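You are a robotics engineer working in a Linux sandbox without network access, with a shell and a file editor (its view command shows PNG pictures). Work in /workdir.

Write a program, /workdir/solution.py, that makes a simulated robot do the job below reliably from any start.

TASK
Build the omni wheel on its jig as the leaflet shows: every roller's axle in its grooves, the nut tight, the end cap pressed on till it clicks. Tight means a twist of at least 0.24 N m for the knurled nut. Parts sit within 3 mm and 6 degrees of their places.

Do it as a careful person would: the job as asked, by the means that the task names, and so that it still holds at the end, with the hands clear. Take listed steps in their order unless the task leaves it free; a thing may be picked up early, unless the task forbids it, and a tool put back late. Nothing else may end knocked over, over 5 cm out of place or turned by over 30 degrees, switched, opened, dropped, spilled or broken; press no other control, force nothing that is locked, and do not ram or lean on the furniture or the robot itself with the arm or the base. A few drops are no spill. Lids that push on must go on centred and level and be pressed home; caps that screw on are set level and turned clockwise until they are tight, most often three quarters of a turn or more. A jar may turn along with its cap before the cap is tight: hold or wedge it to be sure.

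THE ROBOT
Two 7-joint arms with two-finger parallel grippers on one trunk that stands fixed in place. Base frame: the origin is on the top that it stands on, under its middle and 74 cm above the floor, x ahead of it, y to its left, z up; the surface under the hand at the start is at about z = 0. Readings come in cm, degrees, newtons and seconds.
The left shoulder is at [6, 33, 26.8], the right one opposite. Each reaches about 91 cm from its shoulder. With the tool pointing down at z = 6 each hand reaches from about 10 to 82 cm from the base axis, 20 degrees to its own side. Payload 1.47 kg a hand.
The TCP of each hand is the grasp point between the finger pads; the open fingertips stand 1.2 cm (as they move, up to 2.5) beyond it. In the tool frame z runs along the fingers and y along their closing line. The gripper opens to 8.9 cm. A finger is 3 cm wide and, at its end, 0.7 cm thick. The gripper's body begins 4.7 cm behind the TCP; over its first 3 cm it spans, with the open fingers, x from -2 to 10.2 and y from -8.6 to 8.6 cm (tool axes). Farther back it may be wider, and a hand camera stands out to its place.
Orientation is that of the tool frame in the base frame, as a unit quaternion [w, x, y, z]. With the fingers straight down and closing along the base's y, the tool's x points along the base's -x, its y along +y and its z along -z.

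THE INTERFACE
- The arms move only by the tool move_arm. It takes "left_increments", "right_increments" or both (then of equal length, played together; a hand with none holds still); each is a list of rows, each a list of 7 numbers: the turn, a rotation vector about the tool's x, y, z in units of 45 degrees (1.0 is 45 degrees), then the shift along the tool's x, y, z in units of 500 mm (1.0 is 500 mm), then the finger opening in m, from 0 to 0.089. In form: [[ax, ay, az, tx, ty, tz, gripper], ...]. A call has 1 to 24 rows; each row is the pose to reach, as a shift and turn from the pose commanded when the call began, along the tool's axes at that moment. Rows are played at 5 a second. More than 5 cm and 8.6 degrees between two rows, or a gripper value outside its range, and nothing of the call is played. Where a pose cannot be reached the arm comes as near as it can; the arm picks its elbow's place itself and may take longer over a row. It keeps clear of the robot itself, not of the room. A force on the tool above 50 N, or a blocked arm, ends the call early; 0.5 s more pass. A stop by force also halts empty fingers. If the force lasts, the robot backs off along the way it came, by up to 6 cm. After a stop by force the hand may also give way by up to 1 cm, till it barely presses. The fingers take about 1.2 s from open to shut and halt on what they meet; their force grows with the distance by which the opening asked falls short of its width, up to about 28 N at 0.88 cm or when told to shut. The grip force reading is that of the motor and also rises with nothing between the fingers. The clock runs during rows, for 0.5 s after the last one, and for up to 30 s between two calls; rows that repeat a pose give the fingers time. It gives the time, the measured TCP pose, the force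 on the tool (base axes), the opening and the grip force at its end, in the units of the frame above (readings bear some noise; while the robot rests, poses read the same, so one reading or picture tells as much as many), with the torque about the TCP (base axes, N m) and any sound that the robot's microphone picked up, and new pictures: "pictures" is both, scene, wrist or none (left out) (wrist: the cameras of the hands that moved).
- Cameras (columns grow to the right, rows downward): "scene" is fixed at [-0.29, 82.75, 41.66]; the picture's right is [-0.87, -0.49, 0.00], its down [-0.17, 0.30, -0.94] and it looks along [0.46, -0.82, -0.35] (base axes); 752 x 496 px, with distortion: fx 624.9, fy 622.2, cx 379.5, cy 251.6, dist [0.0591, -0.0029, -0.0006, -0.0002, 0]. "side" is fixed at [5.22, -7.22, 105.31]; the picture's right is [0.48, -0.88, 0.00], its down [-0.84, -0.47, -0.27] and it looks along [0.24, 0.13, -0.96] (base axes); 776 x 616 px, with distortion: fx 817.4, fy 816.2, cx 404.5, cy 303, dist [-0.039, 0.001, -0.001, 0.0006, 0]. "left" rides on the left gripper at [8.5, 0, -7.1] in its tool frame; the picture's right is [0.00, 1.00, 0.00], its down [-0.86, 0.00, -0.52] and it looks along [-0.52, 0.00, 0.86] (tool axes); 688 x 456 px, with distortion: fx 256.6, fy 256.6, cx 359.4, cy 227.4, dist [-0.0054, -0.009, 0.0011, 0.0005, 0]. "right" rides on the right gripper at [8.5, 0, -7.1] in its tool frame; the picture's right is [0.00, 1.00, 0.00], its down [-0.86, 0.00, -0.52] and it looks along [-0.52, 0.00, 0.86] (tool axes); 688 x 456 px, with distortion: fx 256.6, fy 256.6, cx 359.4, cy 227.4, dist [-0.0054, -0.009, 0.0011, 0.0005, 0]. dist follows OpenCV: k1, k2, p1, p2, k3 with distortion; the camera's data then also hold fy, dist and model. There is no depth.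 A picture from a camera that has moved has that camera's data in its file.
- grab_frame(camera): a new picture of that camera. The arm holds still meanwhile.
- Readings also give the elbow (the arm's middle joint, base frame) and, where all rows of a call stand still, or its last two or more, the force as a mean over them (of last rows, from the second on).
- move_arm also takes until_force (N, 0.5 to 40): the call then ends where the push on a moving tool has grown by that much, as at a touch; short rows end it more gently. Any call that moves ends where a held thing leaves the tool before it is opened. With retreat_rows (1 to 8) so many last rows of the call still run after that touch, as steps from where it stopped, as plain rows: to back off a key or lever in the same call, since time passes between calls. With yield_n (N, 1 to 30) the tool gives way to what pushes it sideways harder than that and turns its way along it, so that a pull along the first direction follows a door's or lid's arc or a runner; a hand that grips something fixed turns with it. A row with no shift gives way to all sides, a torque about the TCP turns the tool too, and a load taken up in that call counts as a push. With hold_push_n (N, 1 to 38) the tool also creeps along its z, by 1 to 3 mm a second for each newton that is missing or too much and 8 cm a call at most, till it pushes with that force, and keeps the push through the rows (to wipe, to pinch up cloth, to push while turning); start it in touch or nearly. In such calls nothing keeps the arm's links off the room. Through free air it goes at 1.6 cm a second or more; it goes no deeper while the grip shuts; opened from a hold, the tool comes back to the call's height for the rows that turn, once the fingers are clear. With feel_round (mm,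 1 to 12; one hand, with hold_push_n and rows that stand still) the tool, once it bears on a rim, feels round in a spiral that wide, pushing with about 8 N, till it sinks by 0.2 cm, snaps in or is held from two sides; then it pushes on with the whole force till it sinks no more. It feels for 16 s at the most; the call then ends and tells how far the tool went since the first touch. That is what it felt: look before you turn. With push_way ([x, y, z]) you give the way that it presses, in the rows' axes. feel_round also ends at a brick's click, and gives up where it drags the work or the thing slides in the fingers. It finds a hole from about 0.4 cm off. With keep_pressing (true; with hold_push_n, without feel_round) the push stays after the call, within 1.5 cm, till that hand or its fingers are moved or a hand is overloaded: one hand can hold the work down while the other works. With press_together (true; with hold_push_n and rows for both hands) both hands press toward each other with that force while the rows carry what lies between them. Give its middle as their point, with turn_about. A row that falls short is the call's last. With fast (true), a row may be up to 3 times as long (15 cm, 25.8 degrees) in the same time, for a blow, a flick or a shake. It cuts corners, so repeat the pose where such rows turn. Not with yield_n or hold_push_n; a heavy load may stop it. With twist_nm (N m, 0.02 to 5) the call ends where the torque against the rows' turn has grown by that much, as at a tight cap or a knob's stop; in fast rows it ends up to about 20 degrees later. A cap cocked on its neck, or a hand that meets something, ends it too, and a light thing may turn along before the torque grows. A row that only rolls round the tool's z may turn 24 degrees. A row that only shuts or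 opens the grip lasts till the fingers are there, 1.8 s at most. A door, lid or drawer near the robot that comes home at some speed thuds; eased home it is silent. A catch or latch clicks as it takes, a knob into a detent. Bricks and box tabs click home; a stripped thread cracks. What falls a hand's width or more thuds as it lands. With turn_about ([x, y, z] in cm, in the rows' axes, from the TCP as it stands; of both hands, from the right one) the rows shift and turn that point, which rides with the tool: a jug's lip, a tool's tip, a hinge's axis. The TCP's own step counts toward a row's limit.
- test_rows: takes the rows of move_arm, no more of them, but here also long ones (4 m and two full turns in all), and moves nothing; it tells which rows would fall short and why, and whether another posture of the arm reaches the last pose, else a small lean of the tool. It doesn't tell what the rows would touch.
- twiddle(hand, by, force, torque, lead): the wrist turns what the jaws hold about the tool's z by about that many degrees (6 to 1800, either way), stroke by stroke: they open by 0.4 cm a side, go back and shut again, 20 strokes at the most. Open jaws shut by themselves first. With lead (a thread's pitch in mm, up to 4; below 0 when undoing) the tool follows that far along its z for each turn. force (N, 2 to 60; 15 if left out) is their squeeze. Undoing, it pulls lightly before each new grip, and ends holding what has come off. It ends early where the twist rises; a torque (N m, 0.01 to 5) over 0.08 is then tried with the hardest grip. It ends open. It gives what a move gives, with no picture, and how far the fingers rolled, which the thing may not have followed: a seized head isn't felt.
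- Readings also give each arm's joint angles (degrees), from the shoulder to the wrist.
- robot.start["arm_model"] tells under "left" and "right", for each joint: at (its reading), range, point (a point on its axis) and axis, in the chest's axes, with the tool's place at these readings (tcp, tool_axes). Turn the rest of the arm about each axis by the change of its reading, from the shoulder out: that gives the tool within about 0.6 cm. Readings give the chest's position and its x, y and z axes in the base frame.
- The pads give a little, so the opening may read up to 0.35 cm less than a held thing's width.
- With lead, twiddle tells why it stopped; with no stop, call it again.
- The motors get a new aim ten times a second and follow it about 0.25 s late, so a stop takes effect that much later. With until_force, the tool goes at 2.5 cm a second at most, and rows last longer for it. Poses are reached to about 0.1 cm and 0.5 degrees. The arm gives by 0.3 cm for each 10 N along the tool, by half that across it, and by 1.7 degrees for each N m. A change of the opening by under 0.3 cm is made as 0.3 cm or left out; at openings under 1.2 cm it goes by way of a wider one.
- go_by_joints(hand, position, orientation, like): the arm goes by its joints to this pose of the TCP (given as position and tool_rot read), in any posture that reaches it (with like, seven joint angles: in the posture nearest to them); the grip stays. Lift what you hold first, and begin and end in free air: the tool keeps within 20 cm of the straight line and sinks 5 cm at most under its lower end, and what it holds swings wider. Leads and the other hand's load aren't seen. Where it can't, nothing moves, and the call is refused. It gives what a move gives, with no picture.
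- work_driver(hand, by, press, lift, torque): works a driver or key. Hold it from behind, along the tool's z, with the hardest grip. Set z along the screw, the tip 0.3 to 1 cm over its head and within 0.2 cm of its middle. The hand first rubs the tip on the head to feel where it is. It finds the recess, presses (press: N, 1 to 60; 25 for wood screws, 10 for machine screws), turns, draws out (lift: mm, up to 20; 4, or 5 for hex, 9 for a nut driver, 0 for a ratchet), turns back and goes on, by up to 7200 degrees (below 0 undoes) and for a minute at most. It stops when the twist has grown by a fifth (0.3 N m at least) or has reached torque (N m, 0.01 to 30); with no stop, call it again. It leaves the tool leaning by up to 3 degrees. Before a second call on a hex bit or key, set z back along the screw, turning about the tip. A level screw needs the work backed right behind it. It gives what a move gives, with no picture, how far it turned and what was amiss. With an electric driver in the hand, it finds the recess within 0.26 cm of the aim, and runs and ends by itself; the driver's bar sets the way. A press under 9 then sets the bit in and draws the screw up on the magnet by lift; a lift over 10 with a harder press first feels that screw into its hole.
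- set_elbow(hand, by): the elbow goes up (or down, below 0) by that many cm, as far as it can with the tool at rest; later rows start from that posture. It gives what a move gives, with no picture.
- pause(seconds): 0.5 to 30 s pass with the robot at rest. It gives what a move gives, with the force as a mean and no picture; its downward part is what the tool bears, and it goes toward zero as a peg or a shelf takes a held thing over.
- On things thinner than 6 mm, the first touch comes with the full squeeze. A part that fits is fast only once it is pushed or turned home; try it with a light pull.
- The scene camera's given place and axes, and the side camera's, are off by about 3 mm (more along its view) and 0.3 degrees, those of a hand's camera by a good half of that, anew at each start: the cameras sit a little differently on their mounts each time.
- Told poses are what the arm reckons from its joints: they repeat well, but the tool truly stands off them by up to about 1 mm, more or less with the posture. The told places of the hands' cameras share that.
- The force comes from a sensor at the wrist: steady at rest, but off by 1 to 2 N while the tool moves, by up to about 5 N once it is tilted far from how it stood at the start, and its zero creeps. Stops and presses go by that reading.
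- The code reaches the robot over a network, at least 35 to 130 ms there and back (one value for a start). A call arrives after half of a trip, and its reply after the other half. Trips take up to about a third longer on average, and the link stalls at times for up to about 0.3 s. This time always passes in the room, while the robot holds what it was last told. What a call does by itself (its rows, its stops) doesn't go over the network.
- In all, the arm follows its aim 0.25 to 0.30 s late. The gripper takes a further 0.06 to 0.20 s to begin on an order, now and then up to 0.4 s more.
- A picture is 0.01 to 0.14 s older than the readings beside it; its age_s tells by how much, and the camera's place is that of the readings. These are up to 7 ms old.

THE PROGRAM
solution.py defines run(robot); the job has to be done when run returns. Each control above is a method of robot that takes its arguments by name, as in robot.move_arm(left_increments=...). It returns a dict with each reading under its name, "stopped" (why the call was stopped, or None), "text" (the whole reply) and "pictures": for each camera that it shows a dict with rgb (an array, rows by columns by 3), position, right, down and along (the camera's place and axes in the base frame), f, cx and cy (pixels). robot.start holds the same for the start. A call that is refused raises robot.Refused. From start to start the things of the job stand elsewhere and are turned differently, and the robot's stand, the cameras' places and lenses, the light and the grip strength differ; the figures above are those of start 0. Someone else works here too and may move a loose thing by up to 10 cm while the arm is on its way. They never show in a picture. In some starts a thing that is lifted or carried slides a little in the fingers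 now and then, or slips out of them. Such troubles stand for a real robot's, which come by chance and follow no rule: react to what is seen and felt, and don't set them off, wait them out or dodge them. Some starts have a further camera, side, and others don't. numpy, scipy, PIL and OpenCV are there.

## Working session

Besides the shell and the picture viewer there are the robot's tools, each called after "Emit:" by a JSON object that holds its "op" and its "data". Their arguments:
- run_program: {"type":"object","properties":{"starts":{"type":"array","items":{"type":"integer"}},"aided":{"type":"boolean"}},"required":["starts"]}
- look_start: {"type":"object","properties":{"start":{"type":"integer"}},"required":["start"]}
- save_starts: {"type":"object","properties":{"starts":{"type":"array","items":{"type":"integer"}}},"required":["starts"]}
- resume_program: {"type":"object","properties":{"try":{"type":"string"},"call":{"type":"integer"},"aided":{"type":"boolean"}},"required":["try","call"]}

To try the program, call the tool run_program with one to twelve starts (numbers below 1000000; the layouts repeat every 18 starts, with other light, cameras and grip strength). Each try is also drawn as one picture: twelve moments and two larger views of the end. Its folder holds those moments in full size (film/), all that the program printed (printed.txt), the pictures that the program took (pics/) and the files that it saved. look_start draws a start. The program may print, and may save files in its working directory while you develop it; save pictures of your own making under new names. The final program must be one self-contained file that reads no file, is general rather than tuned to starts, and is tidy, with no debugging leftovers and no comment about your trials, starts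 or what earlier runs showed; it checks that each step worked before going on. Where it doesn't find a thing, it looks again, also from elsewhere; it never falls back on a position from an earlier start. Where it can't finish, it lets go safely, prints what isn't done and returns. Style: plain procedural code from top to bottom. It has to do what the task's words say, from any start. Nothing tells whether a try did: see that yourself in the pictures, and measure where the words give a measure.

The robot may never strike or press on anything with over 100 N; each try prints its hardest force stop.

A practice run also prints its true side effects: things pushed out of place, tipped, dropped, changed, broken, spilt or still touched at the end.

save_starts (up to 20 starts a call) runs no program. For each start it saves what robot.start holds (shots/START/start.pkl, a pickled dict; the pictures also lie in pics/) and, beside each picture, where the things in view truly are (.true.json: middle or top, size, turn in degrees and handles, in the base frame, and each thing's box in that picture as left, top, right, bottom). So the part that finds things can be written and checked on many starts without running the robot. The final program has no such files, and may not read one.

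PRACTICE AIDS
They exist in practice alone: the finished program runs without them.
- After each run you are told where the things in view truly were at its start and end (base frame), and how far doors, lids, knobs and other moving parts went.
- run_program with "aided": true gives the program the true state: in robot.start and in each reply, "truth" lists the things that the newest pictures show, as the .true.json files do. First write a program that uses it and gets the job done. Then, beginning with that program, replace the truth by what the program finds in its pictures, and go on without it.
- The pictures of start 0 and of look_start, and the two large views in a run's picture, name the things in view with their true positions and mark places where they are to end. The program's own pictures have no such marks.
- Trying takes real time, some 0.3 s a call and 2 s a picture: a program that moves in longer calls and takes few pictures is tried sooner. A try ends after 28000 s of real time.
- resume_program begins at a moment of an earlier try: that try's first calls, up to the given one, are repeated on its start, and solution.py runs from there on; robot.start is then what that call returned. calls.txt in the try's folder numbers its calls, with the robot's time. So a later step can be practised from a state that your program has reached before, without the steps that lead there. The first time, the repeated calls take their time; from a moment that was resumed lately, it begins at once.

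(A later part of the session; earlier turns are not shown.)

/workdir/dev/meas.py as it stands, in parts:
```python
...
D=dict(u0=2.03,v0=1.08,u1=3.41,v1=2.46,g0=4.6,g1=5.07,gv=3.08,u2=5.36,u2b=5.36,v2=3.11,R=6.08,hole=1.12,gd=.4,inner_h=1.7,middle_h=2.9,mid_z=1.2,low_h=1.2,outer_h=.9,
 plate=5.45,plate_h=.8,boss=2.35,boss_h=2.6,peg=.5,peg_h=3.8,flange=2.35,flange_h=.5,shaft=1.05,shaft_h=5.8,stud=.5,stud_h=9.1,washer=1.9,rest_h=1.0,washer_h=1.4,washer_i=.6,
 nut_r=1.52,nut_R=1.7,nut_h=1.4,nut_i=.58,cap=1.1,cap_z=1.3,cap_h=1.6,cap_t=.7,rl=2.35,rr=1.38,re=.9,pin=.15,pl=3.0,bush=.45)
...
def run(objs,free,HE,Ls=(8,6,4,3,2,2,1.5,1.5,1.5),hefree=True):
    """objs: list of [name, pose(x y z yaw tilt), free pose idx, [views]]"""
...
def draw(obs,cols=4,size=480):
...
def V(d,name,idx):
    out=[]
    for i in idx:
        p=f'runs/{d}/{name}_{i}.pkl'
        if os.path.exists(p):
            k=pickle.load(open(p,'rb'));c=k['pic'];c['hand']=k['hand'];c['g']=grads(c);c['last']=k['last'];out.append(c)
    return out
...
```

```bash
cd /workdir; cat dev/meas.py; cat dev/m2.py; cat dev/rect.py; cat dev/sheet.py; cat dev/e3.py
```

```text
import pickle,numpy as np,cv2,os,math
from scipy.spatial.transform import Rotation as Rot
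from scipy.optimize import least_squares
np.set_printoptions(precision=3,suppress=True,linewidth=170)
def Rz(d): return Rot.from_euler('z',d,degrees=True).as_matrix()
def seg(a,b,n):
    a,b=np.array(a,float),np.array(b,float);t=(np.arange(n)+1)/(n+1)
    return a+t[:,None]*(b-a),np.tile((b-a)/np.linalg.norm(b-a),(n,1))
CNT={}
class M:
    def __init__(s,name): s.P=[];s.T=[];s.L=[];s.k=0;s.name=name;s.sil=[]
    def line(s,a,b):
        key=(s.name,s.k);s.k+=1
        n=CNT.setdefault(key,max(1,int(np.linalg.norm(np.subtract(a,b))/0.15)))
        p,t=seg(a,b,n);s.P.append(p);s.T.append(t)
    def loop(s,poly,z):
        for a,b in zip(poly,np.roll(poly,-1,0)): s.line([*a,z],[*b,z])
    def posts(s,poly,z0,z1):
        for a in poly: s.line([*a,z0],[*a,z1])
    def circle(s,r,z,n=64):
        a=np.arange(n)*2*np.pi/n;s.P.append(np.c_[r*np.cos(a),r*np.sin(a),0*a+z]);s.T.append(np.c_[-np.sin(a),np.cos(a),0*a])
    def layer(s,poly,z0,z1,hole=None): s.L.append((poly,z0,z1,hole))
    def cyl(s,r,z0,z1,hole=None,r1=None,bottom=True):
        s.circle(r1 or r,z1)
        if bottom: s.circle(r,z0)
        s.layer(circ(min(r,r1 or r)),z0,z1,None if hole is None else circ(hole))
        if hole: s.circle(hole,z1,32)
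        for t in np.linspace(.15,.85,6): s.sil.append((r+((r1 or r)-r)*t,z0+(z1-z0)*t,((r1 or r)-r)/(z1-z0)))
def circ(r,n=48): a=np.arange(n)*2*np.pi/n;return r*np.c_[np.cos(a),np.sin(a)]
def sq(h): return np.array([[h,h],[-h,h],[-h,-h],[h,-h]])
def star(D,groove,yaw):
    h=[(D['u0'],D['v0']),(D['u1'],D['v1'])]
    if groove: h+=[(D['g0'],D['v1']),(D['g0'],D['gv']),(D['g1'],D['gv']),(D['g1'],D['v1'])]
    h+=[(D['u2'],D['v1']),(D['u2b'],D['v2'])]
    h=np.array(h);tip=np.array([[D['R'],D['R']]])/2**.5
    one=np.vstack([h,tip,h[::-1,::-1]])
    return np.vstack([one@Rz(yaw+90*k)[:2,:2].T for k in range(4)])
def build(name,D):
    m=M(name)
    if name in('inner','middle'):
        H=D[name+'_h'];z0=0 if name=='inner' else D['mid_z'];yaw=0 if name=='inner' else 45
        g=star(D,True,yaw);f=star(D,False,yaw);ho=sq(D['hole'])
        m.loop(g,H);m.loop(f,z0);m.loop(ho,H);m.loop(ho,0);m.posts(ho,0,H);m.posts(f,z0,H)
        m.layer(f,z0,H-D['gd'],ho);m.layer(g,H-D['gd'],H,ho)
        for k in range(4):
            for sg in(1,-1):
                q=np.array([(D['g0'],sg*D['v1']),(D['g0'],sg*D['gv']),(D['g1'],sg*D['gv']),(D['g1'],sg*D['v1'])])@Rz(yaw+90*k)[:2,:2].T
                m.loop(q,H-D['gd'])
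        if name=='middle':
            f=star(D,False,0);m.loop(f,D['low_h']);m.loop(f,0);m.layer(f,0,D['low_h'],ho)
    if name=='outer':
        f=star(D,False,45);ho=sq(D['hole']);H=D['outer_h']
        m.loop(f,H);m.loop(f,0);m.loop(ho,H);m.loop(ho,0);m.posts(f,0,H);m.layer(f,0,H,ho)
    if name=='jig':
        m.loop(sq(D['plate']),D['plate_h']);m.loop(sq(D['plate']),0);m.layer(sq(D['plate']),0,D['plate_h'])
        m.cyl(D['boss'],D['plate_h'],D['boss_h'])
        m.loop(sq(D['peg']),D['peg_h']);m.loop(sq(D['peg']),D['boss_h']);m.posts(sq(D['peg']),D['boss_h'],D['peg_h']);m.layer(sq(D['peg']),D['boss_h'],D['peg_h'])
    if name=='hub':
        m.cyl(D['flange'],0,D['flange_h']);q=sq(D['shaft'])
        m.loop(q,D['flange_h']);m.loop(q,D['shaft_h']);m.posts(q,D['flange_h'],D['shaft_h']);m.layer(q,D['flange_h'],D['shaft_h'])
        m.cyl(D['stud'],D['shaft_h'],D['stud_h'])
    if name=='washer':
        m.cyl(D['washer'],D['rest_h'],D['washer_h'],hole=D['washer_i'])
    if name=='nut':
        a=np.arange(24)*np.pi/12;r=np.where(np.arange(24)%2,D['nut_r'],D['nut_R']);q=np.c_[r*np.cos(a),r*np.sin(a)]
        m.loop(q,D['nut_h']);m.loop(q,0);m.circle(D['nut_i'],D['nut_h'],32);m.circle(D['nut_i'],0,32);m.layer(q,0,D['nut_h'],circ(D['nut_i']))
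    if name=='cap':
        m.cyl(D['cap'],0,D['cap_z']);m.cyl(D['cap'],D['cap_z'],D['cap_h'],r1=D['cap_t'],bottom=False)
    if name=='roller':
        L=D['rl'];rad=lambda z:D['rr']-(D['rr']-D['re'])*(z/L)**2
        for z in np.linspace(-L*.95,L*.95,30): m.sil.append((rad(z),z,-2*(D['rr']-D['re'])*z/L**2))
        for z in np.linspace(-L,L,13)[:-1]: m.layer(circ(min(rad(z),rad(z+L/6))-.03),z,z+L/6)
        for sg in(1,-1):
            m.circle(D['re'],sg*L);m.circle(D['pin'],sg*D['pl'],12);m.circle(D['bush'],sg*L,24)
            for z in np.linspace(L+.1,D['pl']-.1,4): m.sil.append((D['pin'],sg*z,0))
    m.P=np.vstack(m.P);m.T=np.vstack(m.T);m.sil=np.array(m.sil).reshape(-1,3)
    return m
def samples(m,C):
    P,T=[m.P],[m.T]
    if len(m.sil):
        r,z,dr=m.sil.T;rho=math.hypot(C[0],C[1]);ph=math.atan2(C[1],C[0])
        c=np.clip((r+dr*(C[2]-z))/rho,-1,1)
        for sg in(1,-1):
            a=ph+sg*np.arccos(c);p=np.c_[r*np.cos(a),r*np.sin(a),z];n=np.c_[np.cos(a),np.sin(a),-dr]
            t=np.cross(n,p-C);P.append(p);T.append(t/np.linalg.norm(t,axis=1)[:,None])
    return np.vstack(P),np.vstack(T)
def visible(m,P,C):
    d=C-P;d/=np.linalg.norm(d,axis=1)[:,None];t=np.r_[np.arange(.06,1,.05),np.arange(1,12,.12)]
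    Q=P[:,None]+t[:,None]*d[:,None];hit=np.zeros(Q.shape[:2],bool)
    ij=np.clip(np.round(Q[...,:2]*100+700).astype(int),0,1399)
    for poly,z0,z1,hole in m.L:
        k=np.zeros((1400,1400),np.uint8);cv2.fillPoly(k,[np.round(poly*100+700).astype(np.int32)],1)
        if hole is not None: cv2.fillPoly(k,[np.round(hole*100+700).astype(np.int32)],0)
        k=cv2.erode(k,np.ones((3,3)))
        hit|=(k[ij[...,1],ij[...,0]]>0)&(Q[...,2]>z0)&(Q[...,2]<z1)
    return ~hit.any(1)
def camof(c,he):
    R=np.array([c['right'],c['down'],c['along']]);return Rot.from_rotvec(he[3:],degrees=True).as_matrix()@R,c['position']+R.T@he[:3]
def proj(c,R,t,P):
    X=(P-t)@R.T;x=X[...,0]/X[...,2];y=X[...,1]/X[...,2];k1,k2,p1,p2,k3=c['dist'];r2=x*x+y*y;d=1+k1*r2+k2*r2*r2
    return np.stack([c['f']*(x*d+2*p1*x*y+p2*(r2+2*x*x))+c['cx'],c['fy']*(y*d+p1*(r2+2*y*y)+2*p2*x*y)+c['cy']],-1)
def grads(c):
    im=cv2.GaussianBlur((c['rgb']/255.).astype(np.float32)**GAM,(0,0),.6)
    return cv2.Sobel(im,-1,1,0,ksize=3)/8,cv2.Sobel(im,-1,0,1,ksize=3)/8
GAM=1.0
def search(c,uv,n,L):
    s=np.arange(-L,L+.01,.25);X=(uv[:,None]+s[:,None]*n[:,None]).astype(np.float32)
    gx,gy=[cv2.remap(g,X[...,0],X[...,1],cv2.INTER_CUBIC) for g in c['g']]
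    e=np.linalg.norm(gx*n[:,None,:1]+gy*n[:,None,1:],axis=2);tg=np.linalg.norm(-gx*n[:,None,1:]+gy*n[:,None,:1],axis=2)
    pk=(e[:,1:-1]>e[:,:-2])&(e[:,1:-1]>=e[:,2:])&(e[:,1:-1]>.015)&(tg[:,1:-1]<.45*e[:,1:-1])
    sc=pk*np.sqrt(e[:,1:-1])*np.exp(-s[1:-1]**2/(L*L*.6));k=sc.argmax(1)+1;i=np.arange(len(k))
    a,b,cc=e[i,k-1],e[i,k],e[i,k+1]
    return s[k]+.25*.5*(a-cc)/np.minimum(a-2*b+cc,-1e-9),sc.max(1)>0
D=dict(u0=2.03,v0=1.08,u1=3.41,v1=2.46,g0=4.6,g1=5.07,gv=3.08,u2=5.36,u2b=5.36,v2=3.11,R=6.08,hole=1.12,gd=.4,inner_h=1.7,middle_h=2.9,mid_z=1.2,low_h=1.2,outer_h=.9,
 plate=5.45,plate_h=.8,boss=2.35,boss_h=2.6,peg=.5,peg_h=3.8,flange=2.35,flange_h=.5,shaft=1.05,shaft_h=5.8,stud=.5,stud_h=9.1,washer=1.9,rest_h=1.0,washer_h=1.4,washer_i=.6,
 nut_r=1.52,nut_R=1.7,nut_h=1.4,nut_i=.58,cap=1.1,cap_z=1.3,cap_h=1.6,cap_t=.7,rl=2.35,rr=1.38,re=.9,pin=.15,pl=3.0,bush=.45)
def posemat(name,p):
    R=Rz(p[3])
    if name=='roller': R=R@Rot.from_euler('x',90+p[4],degrees=True).as_matrix()
    return R,p[:3]
def run(objs,free,HE,Ls=(8,6,4,3,2,2,1.5,1.5,1.5),hefree=True):
    """objs: list of [name, pose(x y z yaw tilt), free pose idx, [views]]"""
    hands=list(HE)
    for it,L in enumerate(Ls):
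        obs=[]
        for o in objs:
            m=build(o[0],D);Ro,to=posemat(o[0],o[1])
            for c in o[3]:
                R,t=camof(c,HE[c['hand']]);C=Ro.T@(t-to);P,T=samples(m,C);v=visible(m,P,C)
                uv=proj(c,R,t,P@Ro.T+to);d=proj(c,R,t,(P+.01*T)@Ro.T+to)-uv;ln=np.linalg.norm(d,axis=1);n=np.c_[-d[:,1],d[:,0]]/ln[:,None]
                v&=(uv[:,0]>5)&(uv[:,0]<682)&(uv[:,1]>5)&(uv[:,1]<405)&(ln>.05)
                s,ok=search(c,uv,n,L);obs.append((o,c,v&ok,uv+s[:,None]*n,n,uv,v))
        fr=free if it>1 else []
        def unpack(x):
            k=0
            for f in fr: D[f]=x[k];k+=1
            for o in objs: o[1][o[2]]=x[k:k+len(o[2])];k+=len(o[2])
            if hefree:
                for h in hands: HE[h][:]=x[k:k+6];k+=6
        x0=np.r_[[D[f] for f in fr],np.concatenate([o[1][o[2]] for o in objs]),np.concatenate([HE[h] for h in hands]) if hefree else []]
        def res(x):
            unpack(x);ms={o[0]:build(o[0],D) for o in objs};out=[]
            for o,c,ok,tgt,n,_,_ in obs:
                Ro,to=posemat(o[0],o[1]);R,t=camof(c,HE[c['hand']]);P,_=samples(ms[o[0]],Ro.T@(t-to))
                out.append(((proj(c,R,t,P[ok]@Ro.T+to)-tgt[ok])*n[ok]).sum(1))
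            return np.r_[np.concatenate(out),(x-x0)*1.0]
        r=least_squares(res,x0,loss='cauchy',f_scale=max(.3,L/5),max_nfev=4);unpack(r.x)
    print('med res',np.median(abs(r.fun)),len(r.fun))
    print({f:round(float(D[f]),3) for f in free});print(HE)
    for o in objs: print(o[0],o[1])
    return obs
def draw(obs,cols=4,size=480):
    ims=[]
    for o,c,ok,tgt,n,uv,v in obs:
        lo,hi=uv[v].min(0),uv[v].max(0);mid=(lo+hi)/2;s=size/(max(hi-lo)+16);A=np.array([[s,0,size/2-s*mid[0]],[0,s,size/2-s*mid[1]]])
        im=cv2.warpAffine((255*(c['rgb'][...,::-1]/255.)**.7).astype(np.uint8),A,(size,size),flags=cv2.INTER_CUBIC)
        for p,k in zip(uv[v],ok[v]): cv2.circle(im,tuple(np.round((p*s+A[:,2])*8).astype(int)),8,(0,255,0) if k else (0,0,255),-1,16,3)
        ims.append(im)
    while len(ims)%cols: ims.append(ims[0]*0)
    cv2.imwrite('pics/a.png',np.vstack([np.hstack(ims[k:k+cols]) for k in range(0,len(ims),cols)]))
def V(d,name,idx):
    out=[]
    for i in idx:
        p=f'runs/{d}/{name}_{i}.pkl'
        if os.path.exists(p):
            k=pickle.load(open(p,'rb'));c=k['pic'];c['hand']=k['hand'];c['g']=grads(c);c['last']=k['last'];out.append(c)
    return out
D.update({'u0': 1.992, 'v0': 1.098, 'u1': 3.393, 'v1': 2.42, 'g0': 4.607, 'g1': 5.074, 'gv': 3.057, 'u2': 5.381, 'u2b': 5.385, 'v2': 3.096, 'R': 6.081, 'hole': 1.14, 'gd': 0.389, 'inner_h': 1.65, 'middle_h': 2.93, 'mid_z': 1.279, 'low_h': 1.27, 'outer_h': 0.88})
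exec(open('dev/meas.py').read())
d='004_start2'
objs=[['nut',np.array([43,35.2,0,-97,0.]),[0,1,3],V(d,'nut',range(4))],['washer',np.array([42.6,22.9,0,0,0.]),[0,1],V(d,'washer',range(1,4))],['cap',np.array([39.7,2.6,0,0,0.]),[0,1],V(d,'cap',range(3))],
['roller',np.array([22,21.7,2.0,-87,0.]),[0,1,2,3],V(d,'roller',range(4))],['hub',np.array([12.4,20,0,-24,0.]),[0,1,3],V(d,'hub',range(5))]]
HE={'left':np.zeros(6)}
obs=run(objs,'flange flange_h shaft shaft_h stud stud_h washer washer_i nut_r nut_R nut_i cap cap_z cap_t rl rr re pin pl bush'.split(),HE,Ls=(8,8,6,6,4,3,2,2,1.5,1.5))
draw(obs,5,390)
import pickle,numpy as np,cv2,sys
def proj(c,P):
    R=np.array([c['right'],c['down'],c['along']]);X=(P-c['position'])@R.T
    x=X[...,0]/X[...,2];y=X[...,1]/X[...,2];k1,k2,p1,p2,k3=c['dist'];r2=x*x+y*y;d=1+k1*r2+k2*r2*r2
    return np.stack([c['f']*(x*d+2*p1*x*y+p2*(r2+2*x*x))+c['cx'],c['fy']*(y*d+p1*(r2+2*y*y)+2*p2*x*y)+c['cy']],-1)
def rect(c,o,ex,ey,half,n=900,grid=1.0,gam=0.7):
    a=np.linspace(-half,half,n);U,V=np.meshgrid(a,-a)
    uv=proj(c,np.array(o)+U[...,None]*np.array(ex)+V[...,None]*np.array(ey)).astype(np.float32)
    im=cv2.remap(c['rgb'][...,::-1].copy(),uv[...,0],uv[...,1],cv2.INTER_CUBIC);im=(255*(im/255.)**gam).astype(np.uint8)
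    ov=im.copy()
    for g in np.arange(-int(half/grid),int(half/grid)+1)*grid:
        k=int(round((g+half)/(2*half)*(n-1)));cv2.line(ov,(k,0),(k,n),(0,255,255));cv2.line(ov,(0,k),(n,k),(0,255,255))
        cv2.putText(im,'%g'%g,(k+2,12),0,.45,(0,0,255));cv2.putText(im,'%g'%-g,(2,k-2),0,.45,(0,0,255))
    return cv2.addWeighted(im,.7,ov,.3,0)
def top(f,o,yaw,half,n=900,grid=1.0):
    c=pickle.load(open(f,'rb'))['pic'];a=np.radians(yaw)
    return rect(c,o,[np.cos(a),np.sin(a),0],[-np.sin(a),np.cos(a),0],half,n,grid)
if __name__=='__main__':
    d='runs/004_start2/'
    ims=[top(d+'middle_1.pkl',[40.5,-9.5,2.9],0,7),top(d+'inner_2.pkl',[16,-11,1.7],-34+45,7),top(d+'outer_1.pkl',[24.8,-33.1,.9],-27,7),top(d+'jig_1.pkl',[29.5,5.5,.8],0,7)]
    cv2.imwrite('pics/a.png',np.vstack([np.hstack(ims[:2]),np.hstack(ims[2:])]))
import sys,cv2,numpy as np,pickle,os
d=sys.argv[1];names=sys.argv[2].split(',');cols=int(sys.argv[3]) if len(sys.argv)>3 else 3
crop=[int(v) for v in sys.argv[4].split(',')] if len(sys.argv)>4 else [0,0,688,456]
sc=float(sys.argv[5]) if len(sys.argv)>5 else 1
ims=[]
for n in names:
    p=f'{d}/{n}.pkl'
    if not os.path.exists(p): continue
    im=pickle.load(open(p,'rb'))['pic']['rgb'][...,::-1]
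    im=(255*(im/255.)**0.7).astype(np.uint8)
    im=cv2.resize(im[crop[1]:crop[3],crop[0]:crop[2]],None,fx=sc,fy=sc,interpolation=cv2.INTER_CUBIC)
    cv2.putText(im,n,(5,20),0,.6,(0,255,255),1);ims.append(im)
while len(ims)%cols: ims.append(ims[0]*0)
cv2.imwrite('pics/a.png',np.vstack([np.hstack(ims[k:k+cols]) for k in range(0,len(ims),cols)]))
def run(robot):
    init(robot); load_arms(robot.start)
    T = {t["name"]: np.array(t["centre"]) for t in robot.start["truth"]}
    ROOM["jig"] = np.array([23.8, 0.7])
    def views(h, name, c, specs):
        for i, (d, yaw, pitch, up) in enumerate(specs):
            view(h, c, d, yaw, pitch, "%s_%d" % (name, i), up=up, g=8.9)
    travel("right", [38, -25, 30], down(0))
    jig = np.array([23.8, 0.7, 2.0])
    views("left", "middle", T["middle spider"], [(17, -90, 0, 15), (17, -135, 0, 15), (17, 180, 0, 15), (17, 90, 0, 15), (17, -90, 25, 25)])
    views("left", "jig", jig, [(14, -90, 0, 20), (14, -135, 0, 10), (14, 180, 0, 10), (15, 90, 0, 10), (15, 45, 0, 10), (15, 0, 0, 10), (16, -90, 30, 25), (16, -135, 30, 25), (16, 180, 30, 25)])
    views("left", "hub", T["drive hub"], [(17, -90, 0, 20), (17, -135, 0, 15), (17, 180, 0, 15), (17, 135, 0, 15), (17, 90, 0, 15), (17, -90, 35, 35), (17, -135, 35, 35), (15, -60, 50, 40)])
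    ro = [t for t in robot.start["truth"] if t["name"] == "roller"]
    print(ro)
    c = np.array(min(ro, key=lambda t: t["centre"][1])["centre"])
    views("left", "roller", c, [(13, -90, 0, 20), (13, -135, 0, 15), (14, -45, 0, 15), (14, -60, 30, 25), (14, -100, 30, 25)])
    views("left", "nut", T["knurled nut"], [(13, -90, 0, 20), (13, -135, 0, 15), (13, 180, 0, 15), (14, 90, 0, 15), (14, -90, 30, 25)])
    views("left", "washer", T["clamp washer"], [(13, -90, 0, 20), (13, -135, 0, 15), (13, 180, 0, 15), (14, 90, 0, 15), (14, -90, 30, 25)])
    move("left", S["cmd"]["left"][0] + [0, 0, 12])
    travel("left", [35, 35, 35], down(0))
    for k, yaw in enumerate((-90, 90)):
        travel("right", [30, -14, 20], down(yaw))
        for j, g in enumerate((8.9, 5.0, 3.4, 2.8, 0)):
            move("right", g=g, hold=8)
            view("left", [30, -14, 25], 22, -90, 55, "grip_%d%d" % (k, j), up=12, g=8.9)
        travel("left", [35, 35, 35], down(0))
```

View /workdir/start0/pics/000_side.png

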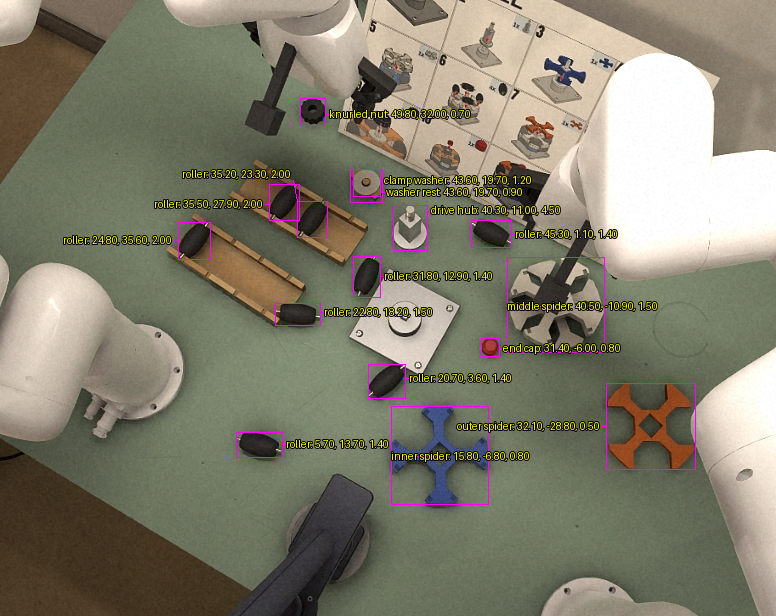

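View /workdir/start0/pics/000_scene.png

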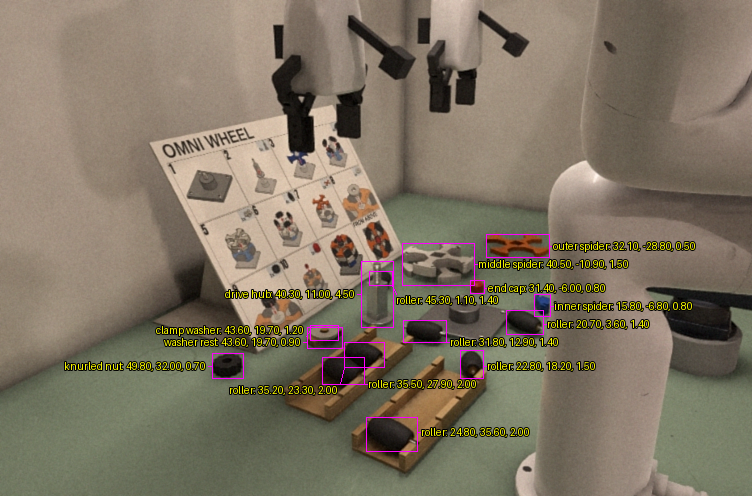

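```bash
cd /workdir; cat dev/m1.py; python3 dev/sheet.py runs/005_start13 jig_0,jig_1,jig_3,jig_6,jig_7,jig_8 3 200,20,520,300 2
```

```text
exec(open('dev/meas.py').read())
d='004_start2'
objs=[['middle',np.array([40.5,-9.5,0,0,0.]),[0,1,3],V(d,'middle',range(7))],['inner',np.array([16,-11,0,-34,0.]),[0,1,3],V(d,'inner',range(1,6))],['outer',np.array([24.8,-33.1,0,-27,0.]),[0,1,3],V(d,'outer',range(3))]]
HE={'right':np.zeros(6)}
obs=run(objs,'u0 v0 u1 v1 g0 g1 gv u2 u2b v2 R hole gd inner_h middle_h mid_z low_h outer_h'.split(),HE)
draw(obs[1:7]+obs[8:10]+obs[-2:])
objs=[['jig',np.array([29.1,5.6,0,0,0.]),[0,1,3],V(d,'jig',range(6))]]
obs2=run(objs,'plate plate_h boss boss_h peg peg_h'.split(),HE,hefree=False)
draw(obs[1:7]+obs[8:10]+obs[-2:]+obs2)
```

View /workdir/pics/a.png

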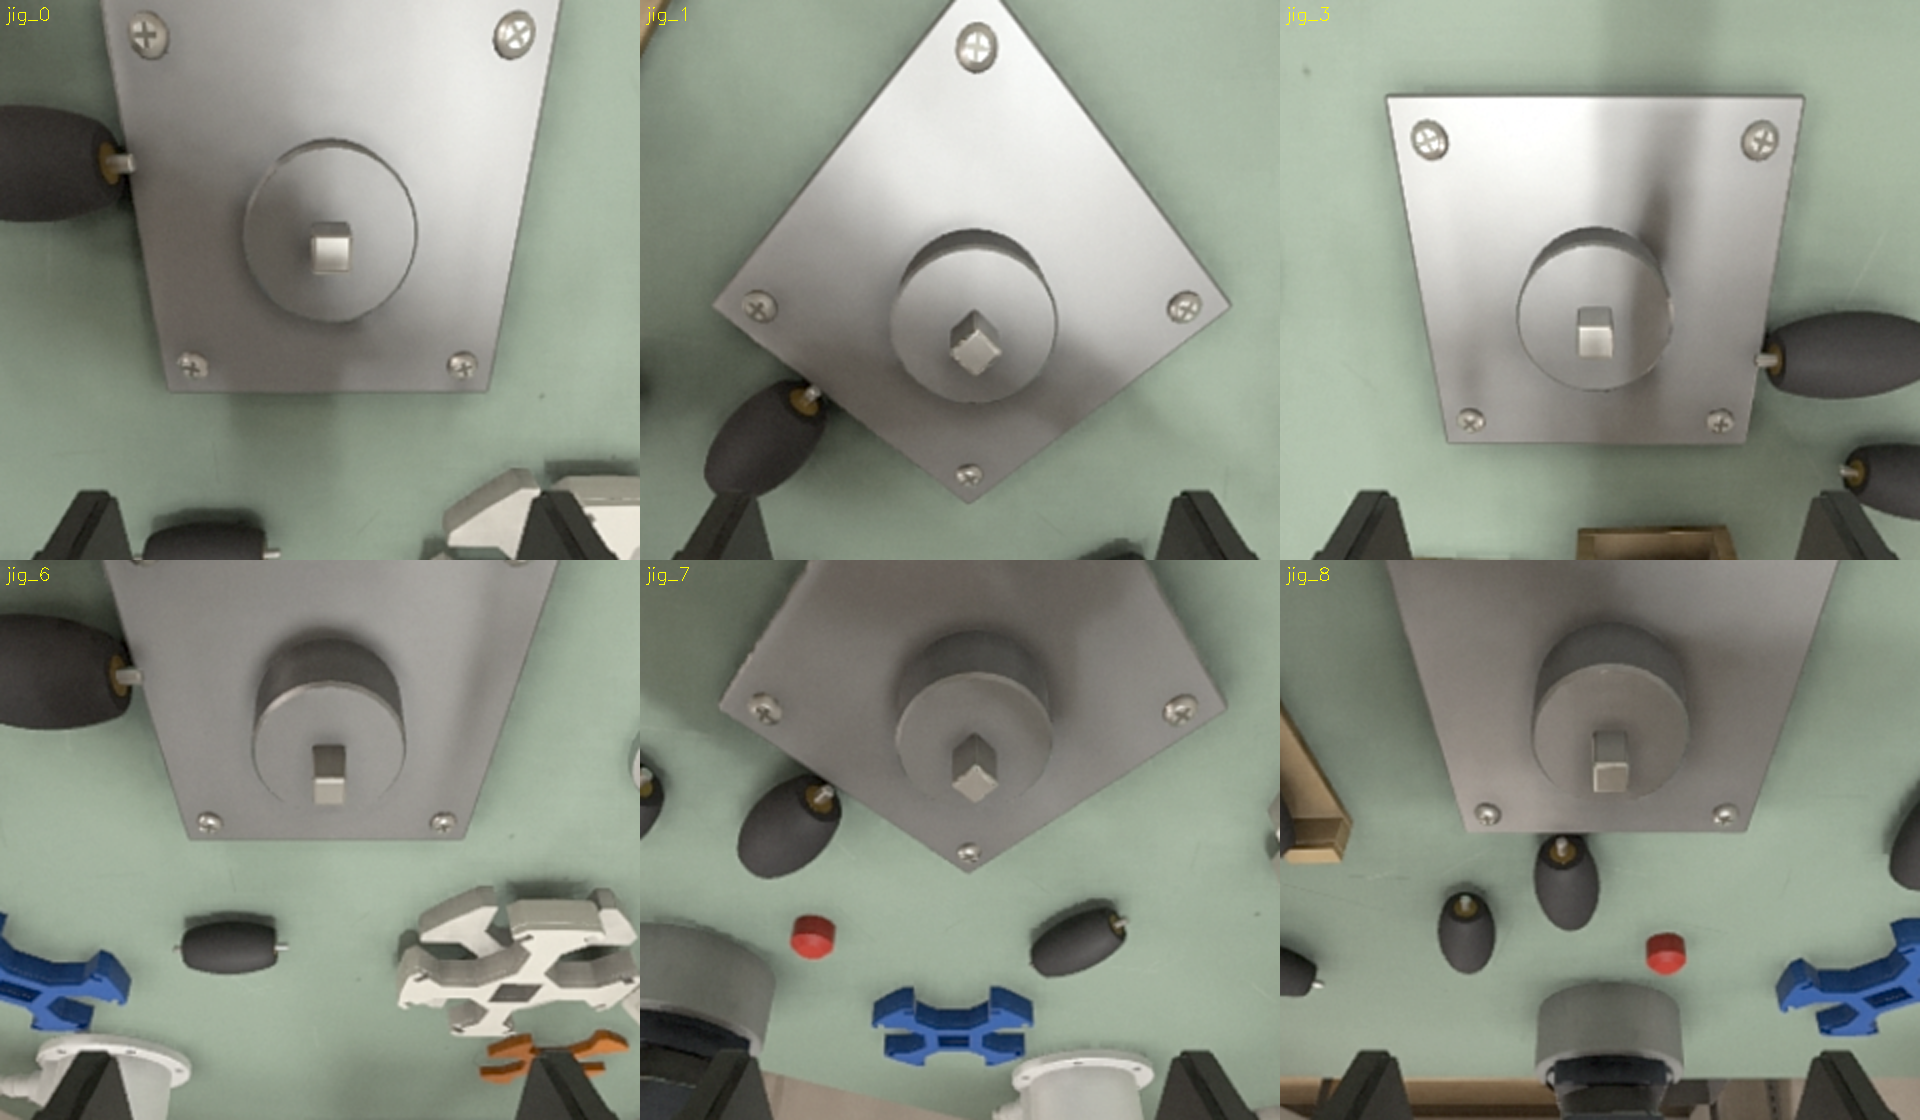

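```bash
cd /workdir; cat > dev/m3.py <<'E'
exec(open('dev/meas.py').read())
import sys
GAM=float(sys.argv[1])
d='005_start13'
HE={'left':np.zeros(6)}
D.update(plate=5.45,boss=2.2,boss_h=2.7,peg=.48,peg_h=4.2)
objs=[['middle',np.array([34.2,-14.2,0,-91,0.]),[0,1,3],V(d,'middle',range(5))]]
obs=run(objs,[],HE,Ls=(8,8,6,4,3,2,1.5))
objs+=[['jig',np.array([23.8,0.7,0,0,0.]),[0,1,3],V(d,'jig',range(9))]]
obs=run(objs[1:],'plate plate_h boss boss_h peg peg_h'.split(),HE,hefree=False,Ls=(8,8,6,4,3,2,2))
obs=run(objs,'plate plate_h boss boss_h peg peg_h u0 v0 u1 v1 u2 u2b v2 R hole middle_h'.split(),HE,Ls=(3,2,2,2,1.5,1.5))
draw(obs,5,390)
pickle.dump(HE,open('dev/he5.pkl','wb'))
E
time python3 dev/m3.py 2.2; time python3 dev/m3.py 1.0
```

```text
med res 0.40267169445284423 1882
{}
{'left': array([-0.133,  0.298, -0.405, -0.084, -0.357,  0.095])}
middle [ 34.189 -14.236   0.    -91.565   0.   ]
med res 0.5523887250846178 3287
{'plate': 5.419, 'plate_h': 0.73, 'boss': 2.205, 'boss_h': 2.618, 'peg': 0.429, 'peg_h': 4.176}
{'left': array([-0.133,  0.298, -0.405, -0.084, -0.357,  0.095])}
jig [24.093  0.497  0.    -0.012  0.   ]
med res 0.18286288222464342 6078
{'plate': 5.346, 'plate_h': 0.83, 'boss': 2.196, 'boss_h': 2.684, 'peg': 0.439, 'peg_h': 4.09, 'u0': 1.987, 'v0': 1.104, 'u1': 3.387, 'v1': 2.424, 'u2': 5.372, 'u2b': 5.374, 'v2': 3.085, 'R': 6.067, 'hole': 1.148, 'middle_h': 2.919}
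{'left': array([-0.116,  0.236, -0.31 ,  0.126, -0.04 , -0.033])}
middle [ 34.248 -14.19    0.    -91.623   0.   ]
jig [24.07   0.505  0.    -0.046  0.   ]
med res 0.11329954473255181 3131
{}
{'left': array([-0.131,  0.201, -0.344,  0.28 , -0.075, -0.016])}
middle [ 34.247 -14.186   0.    -91.603   0.   ]
med res 0.43386597551055817 3601
{'plate': 5.362, 'plate_h': 0.837, 'boss': 2.197, 'boss_h': 2.664, 'peg': 0.435, 'peg_h': 4.087}
{'left': array([-0.131,  0.201, -0.344,  0.28 , -0.075, -0.016])}
jig [24.065  0.506  0.     0.046  0.   ]
med res 0.19950616914038719 6689
{'plate': 5.358, 'plate_h': 0.814, 'boss': 2.194, 'boss_h': 2.671, 'peg': 0.436, 'peg_h': 4.083, 'u0': 1.996, 'v0': 1.096, 'u1': 3.391, 'v1': 2.413, 'u2': 5.371, 'u2b': 5.385, 'v2': 3.083, 'R': 6.075, 'hole': 1.134, 'middle_h': 2.917}
{'left': array([-0.119,  0.229, -0.309,  0.137, -0.027, -0.089])}
middle [ 34.249 -14.19    0.    -91.687   0.   ]
jig [24.066  0.507  0.    -0.06   0.   ]
real	0m14.684s
user	0m17.198s
sys	0m0.295s

real	0m14.207s
user	0m17.426s
sys	0m0.221s
```

View /workdir/pics/a.png

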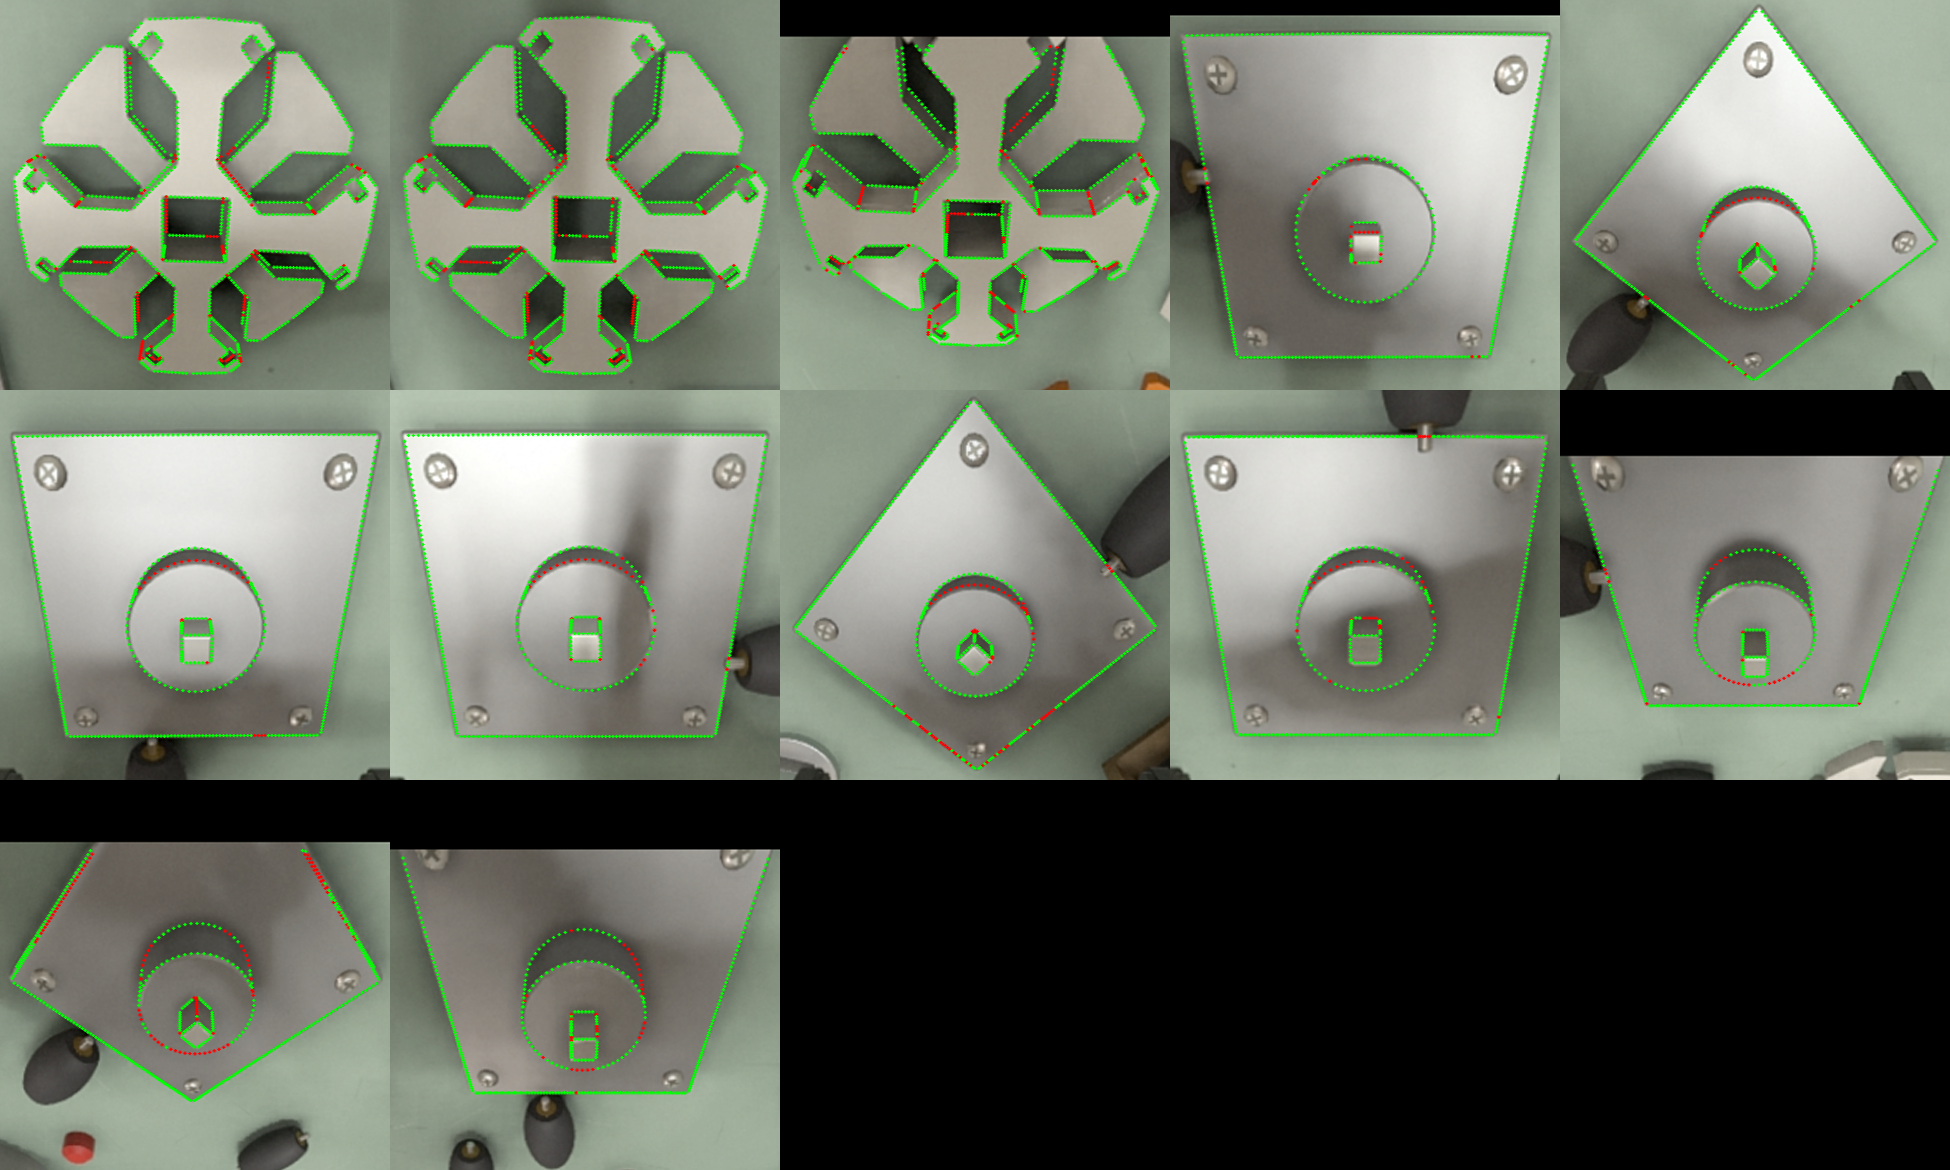

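```bash
cd /workdir; cat > dev/m4.py <<'E'
exec(open('dev/meas.py').read())
import sys
GAM=float(sys.argv[1])
d='005_start13'
HE=pickle.load(open('dev/he5.pkl','rb'))
D.update(flange=2.33,flange_h=.55,shaft=1.07,shaft_h=5.95,stud=.55,stud_h=9.05,nut_r=1.59,nut_R=1.79,nut_i=.64,washer_i=.64,cap_z=1.16,bush=.5)
objs=[['hub',np.array([37.7,6.7,0,-67,0.]),[0,1,3],V(d,'hub',range(8))],['roller',np.array([19.2,-12.1,1.4,-87,0.]),[0,1,2,3],V(d,'roller',range(5))],
['nut',np.array([40.2,29.9,0,-126,0.]),[0,1,3],V(d,'nut',range(5))],['washer',np.array([39.1,17.1,0,0,0.]),[0,1],V(d,'washer',range(5))]]
obs=run(objs,'flange flange_h shaft shaft_h stud stud_h washer washer_i washer_h nut_r nut_R nut_i nut_h rl rr re pin pl bush'.split(),HE,Ls=(8,8,6,6,4,3,2,2,1.5,1.5),hefree=False)
draw(obs,6,330)
E
python3 dev/m4.py 1; python3 dev/m4.py 2.2
python3 - <<'E'
import json,glob,collections
s=collections.defaultdict(set)
for f in glob.glob('/workdir/shots/*/pics/*side*.true.json'):
    j=json.load(open(f))
    for t in (j if isinstance(j,list) else j.get('things',[])):
        s[t['name']].add(tuple(t['size']))
for k in s: print(k,s[k])
E
```

```text
med res 0.2718252227555573 3189
{'flange': 2.294, 'flange_h': 0.583, 'shaft': 1.081, 'shaft_h': 5.896, 'stud': 0.498, 'stud_h': 9.064, 'washer': 1.896, 'washer_i': 0.636, 'washer_h': 1.402, 'nut_r': 1.587, 'nut_R': 1.788, 'nut_i': 0.634, 'nut_h': 1.374, 'rl': 2.323, 'rr': 1.398, 're': 0.91, 'pin': -0.001, 'pl': 2.988, 'bush': 0.77}
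{'left': array([-0.119,  0.229, -0.309,  0.137, -0.027, -0.089])}
hub [ 37.83    6.642   0.    -67.27    0.   ]
roller [ 19.27  -12.114   1.295 -86.928   0.   ]
nut [  40.239   29.856    0.    -126.09     0.   ]
washer [39.215 17.074  0.     0.     0.   ]
med res 0.24181855071172184 2635
{'flange': 2.282, 'flange_h': 0.572, 'shaft': 1.087, 'shaft_h': 5.88, 'stud': 0.493, 'stud_h': 9.051, 'washer': 1.888, 'washer_i': 0.649, 'washer_h': 1.397, 'nut_r': 1.599, 'nut_R': 1.804, 'nut_i': 0.646, 'nut_h': 1.363, 'rl': 2.325, 'rr': 1.411, 're': 0.925, 'pin': 0.003, 'pl': 2.986, 'bush': 0.001}
{'left': array([-0.119,  0.229, -0.309,  0.137, -0.027, -0.089])}
hub [ 37.829   6.648   0.    -67.239   0.   ]
roller [ 19.27  -12.116   1.295 -86.842   0.   ]
nut [  40.239   29.847    0.    -126.172    0.   ]
washer [39.216 17.072  0.     0.     0.   ]
drive hub {(4.7, 4.7, 9.1)}
inner spider {(10.8, 10.8, 1.7)}
middle spider {(12.2, 12.2, 2.9)}
outer spider {(12.2, 12.2, 0.9)}
clamp washer {(3.8, 3.8, 0.4)}
roller {(2.8, 6.0, 2.7)}
knurled nut {(3.4, 3.4, 1.4)}
end cap {(2.2, 2.2, 1.6)}
leaflet {(42.0, 19.3, 26.5)}
washer rest {(5.0, 1.6, 1.7)}
roller holder {(18.4, 6.4, 2.2)}Traceback (most recent call last):
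  File "/workdir/dev/m4.py", line 10, in <module>
    draw(obs,6,330)
    ~~~~^^^^^^^^^^^
  File "<string>", line 155, in draw
    return umr_minimum(a, axis, None, out, keepdims, initial, where)
ValueError: zero-size array to reduction operation minimum which has no identity
Traceback (most recent call last):
  File "/workdir/dev/m4.py", line 10, in <module>
    draw(obs,6,330)
    ~~~~^^^^^^^^^^^
  File "<string>", line 155, in draw
ValueError: zero-size array to reduction operation minimum which has no identity
```

View /workdir/pics/a.png

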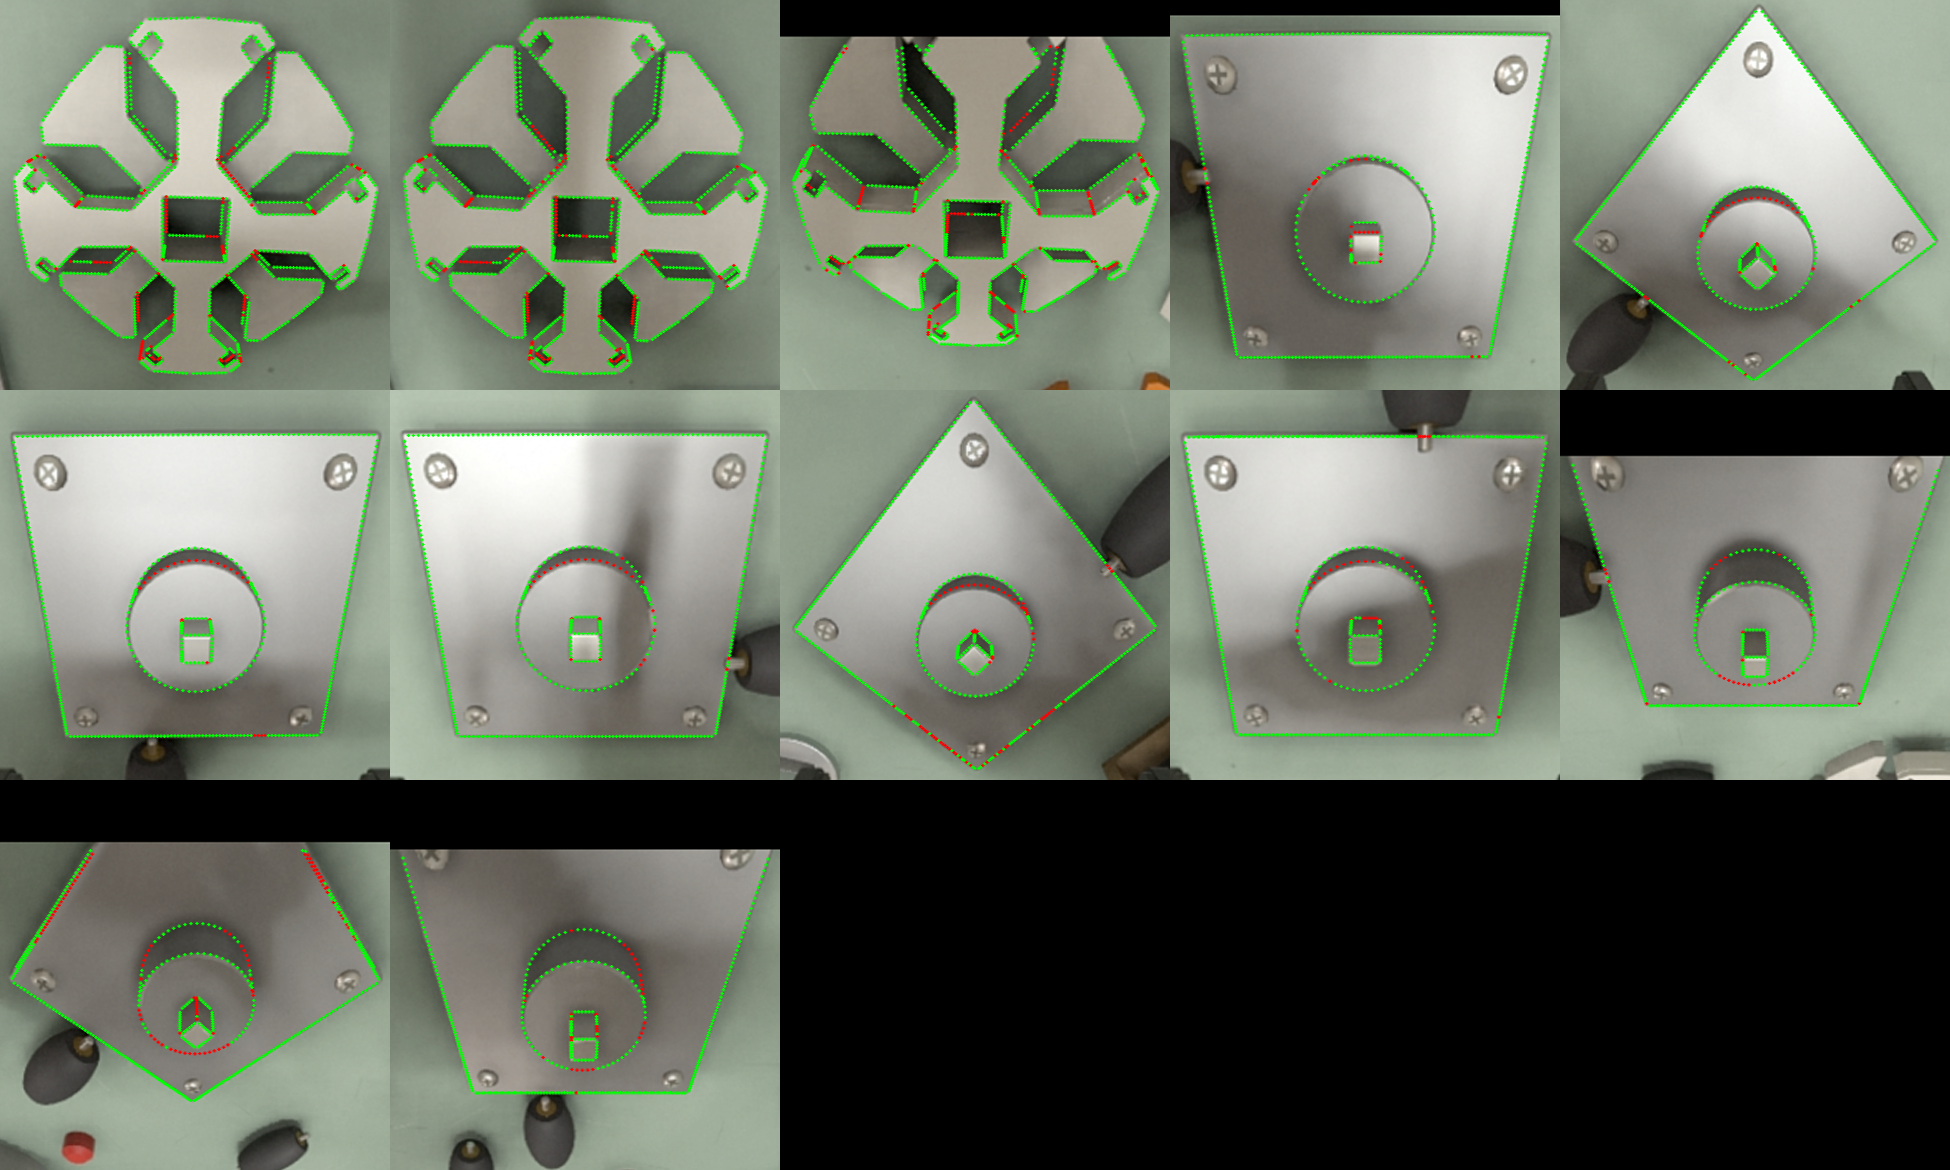

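```bash
cd /workdir; sed -i 's/^draw(obs,6,330)/draw([o for o in obs if o[6].sum()>10],6,330)/; s/ pin pl bush/ pl/' dev/m4.py; python3 dev/m4.py 2.2
```

```text
med res 0.25336732015878505 2602
{'flange': 2.282, 'flange_h': 0.572, 'shaft': 1.087, 'shaft_h': 5.88, 'stud': 0.493, 'stud_h': 9.05, 'washer': 1.888, 'washer_i': 0.649, 'washer_h': 1.397, 'nut_r': 1.599, 'nut_R': 1.804, 'nut_i': 0.646, 'nut_h': 1.363, 'rl': 2.329, 'rr': 1.416, 're': 0.927, 'pl': 2.958}
{'left': array([-0.119,  0.229, -0.309,  0.137, -0.027, -0.089])}
hub [ 37.829   6.648   0.    -67.24    0.   ]
roller [ 19.275 -12.119   1.278 -86.978   0.   ]
nut [  40.239   29.847    0.    -126.174    0.   ]
washer [39.216 17.072  0.     0.     0.   ]
```

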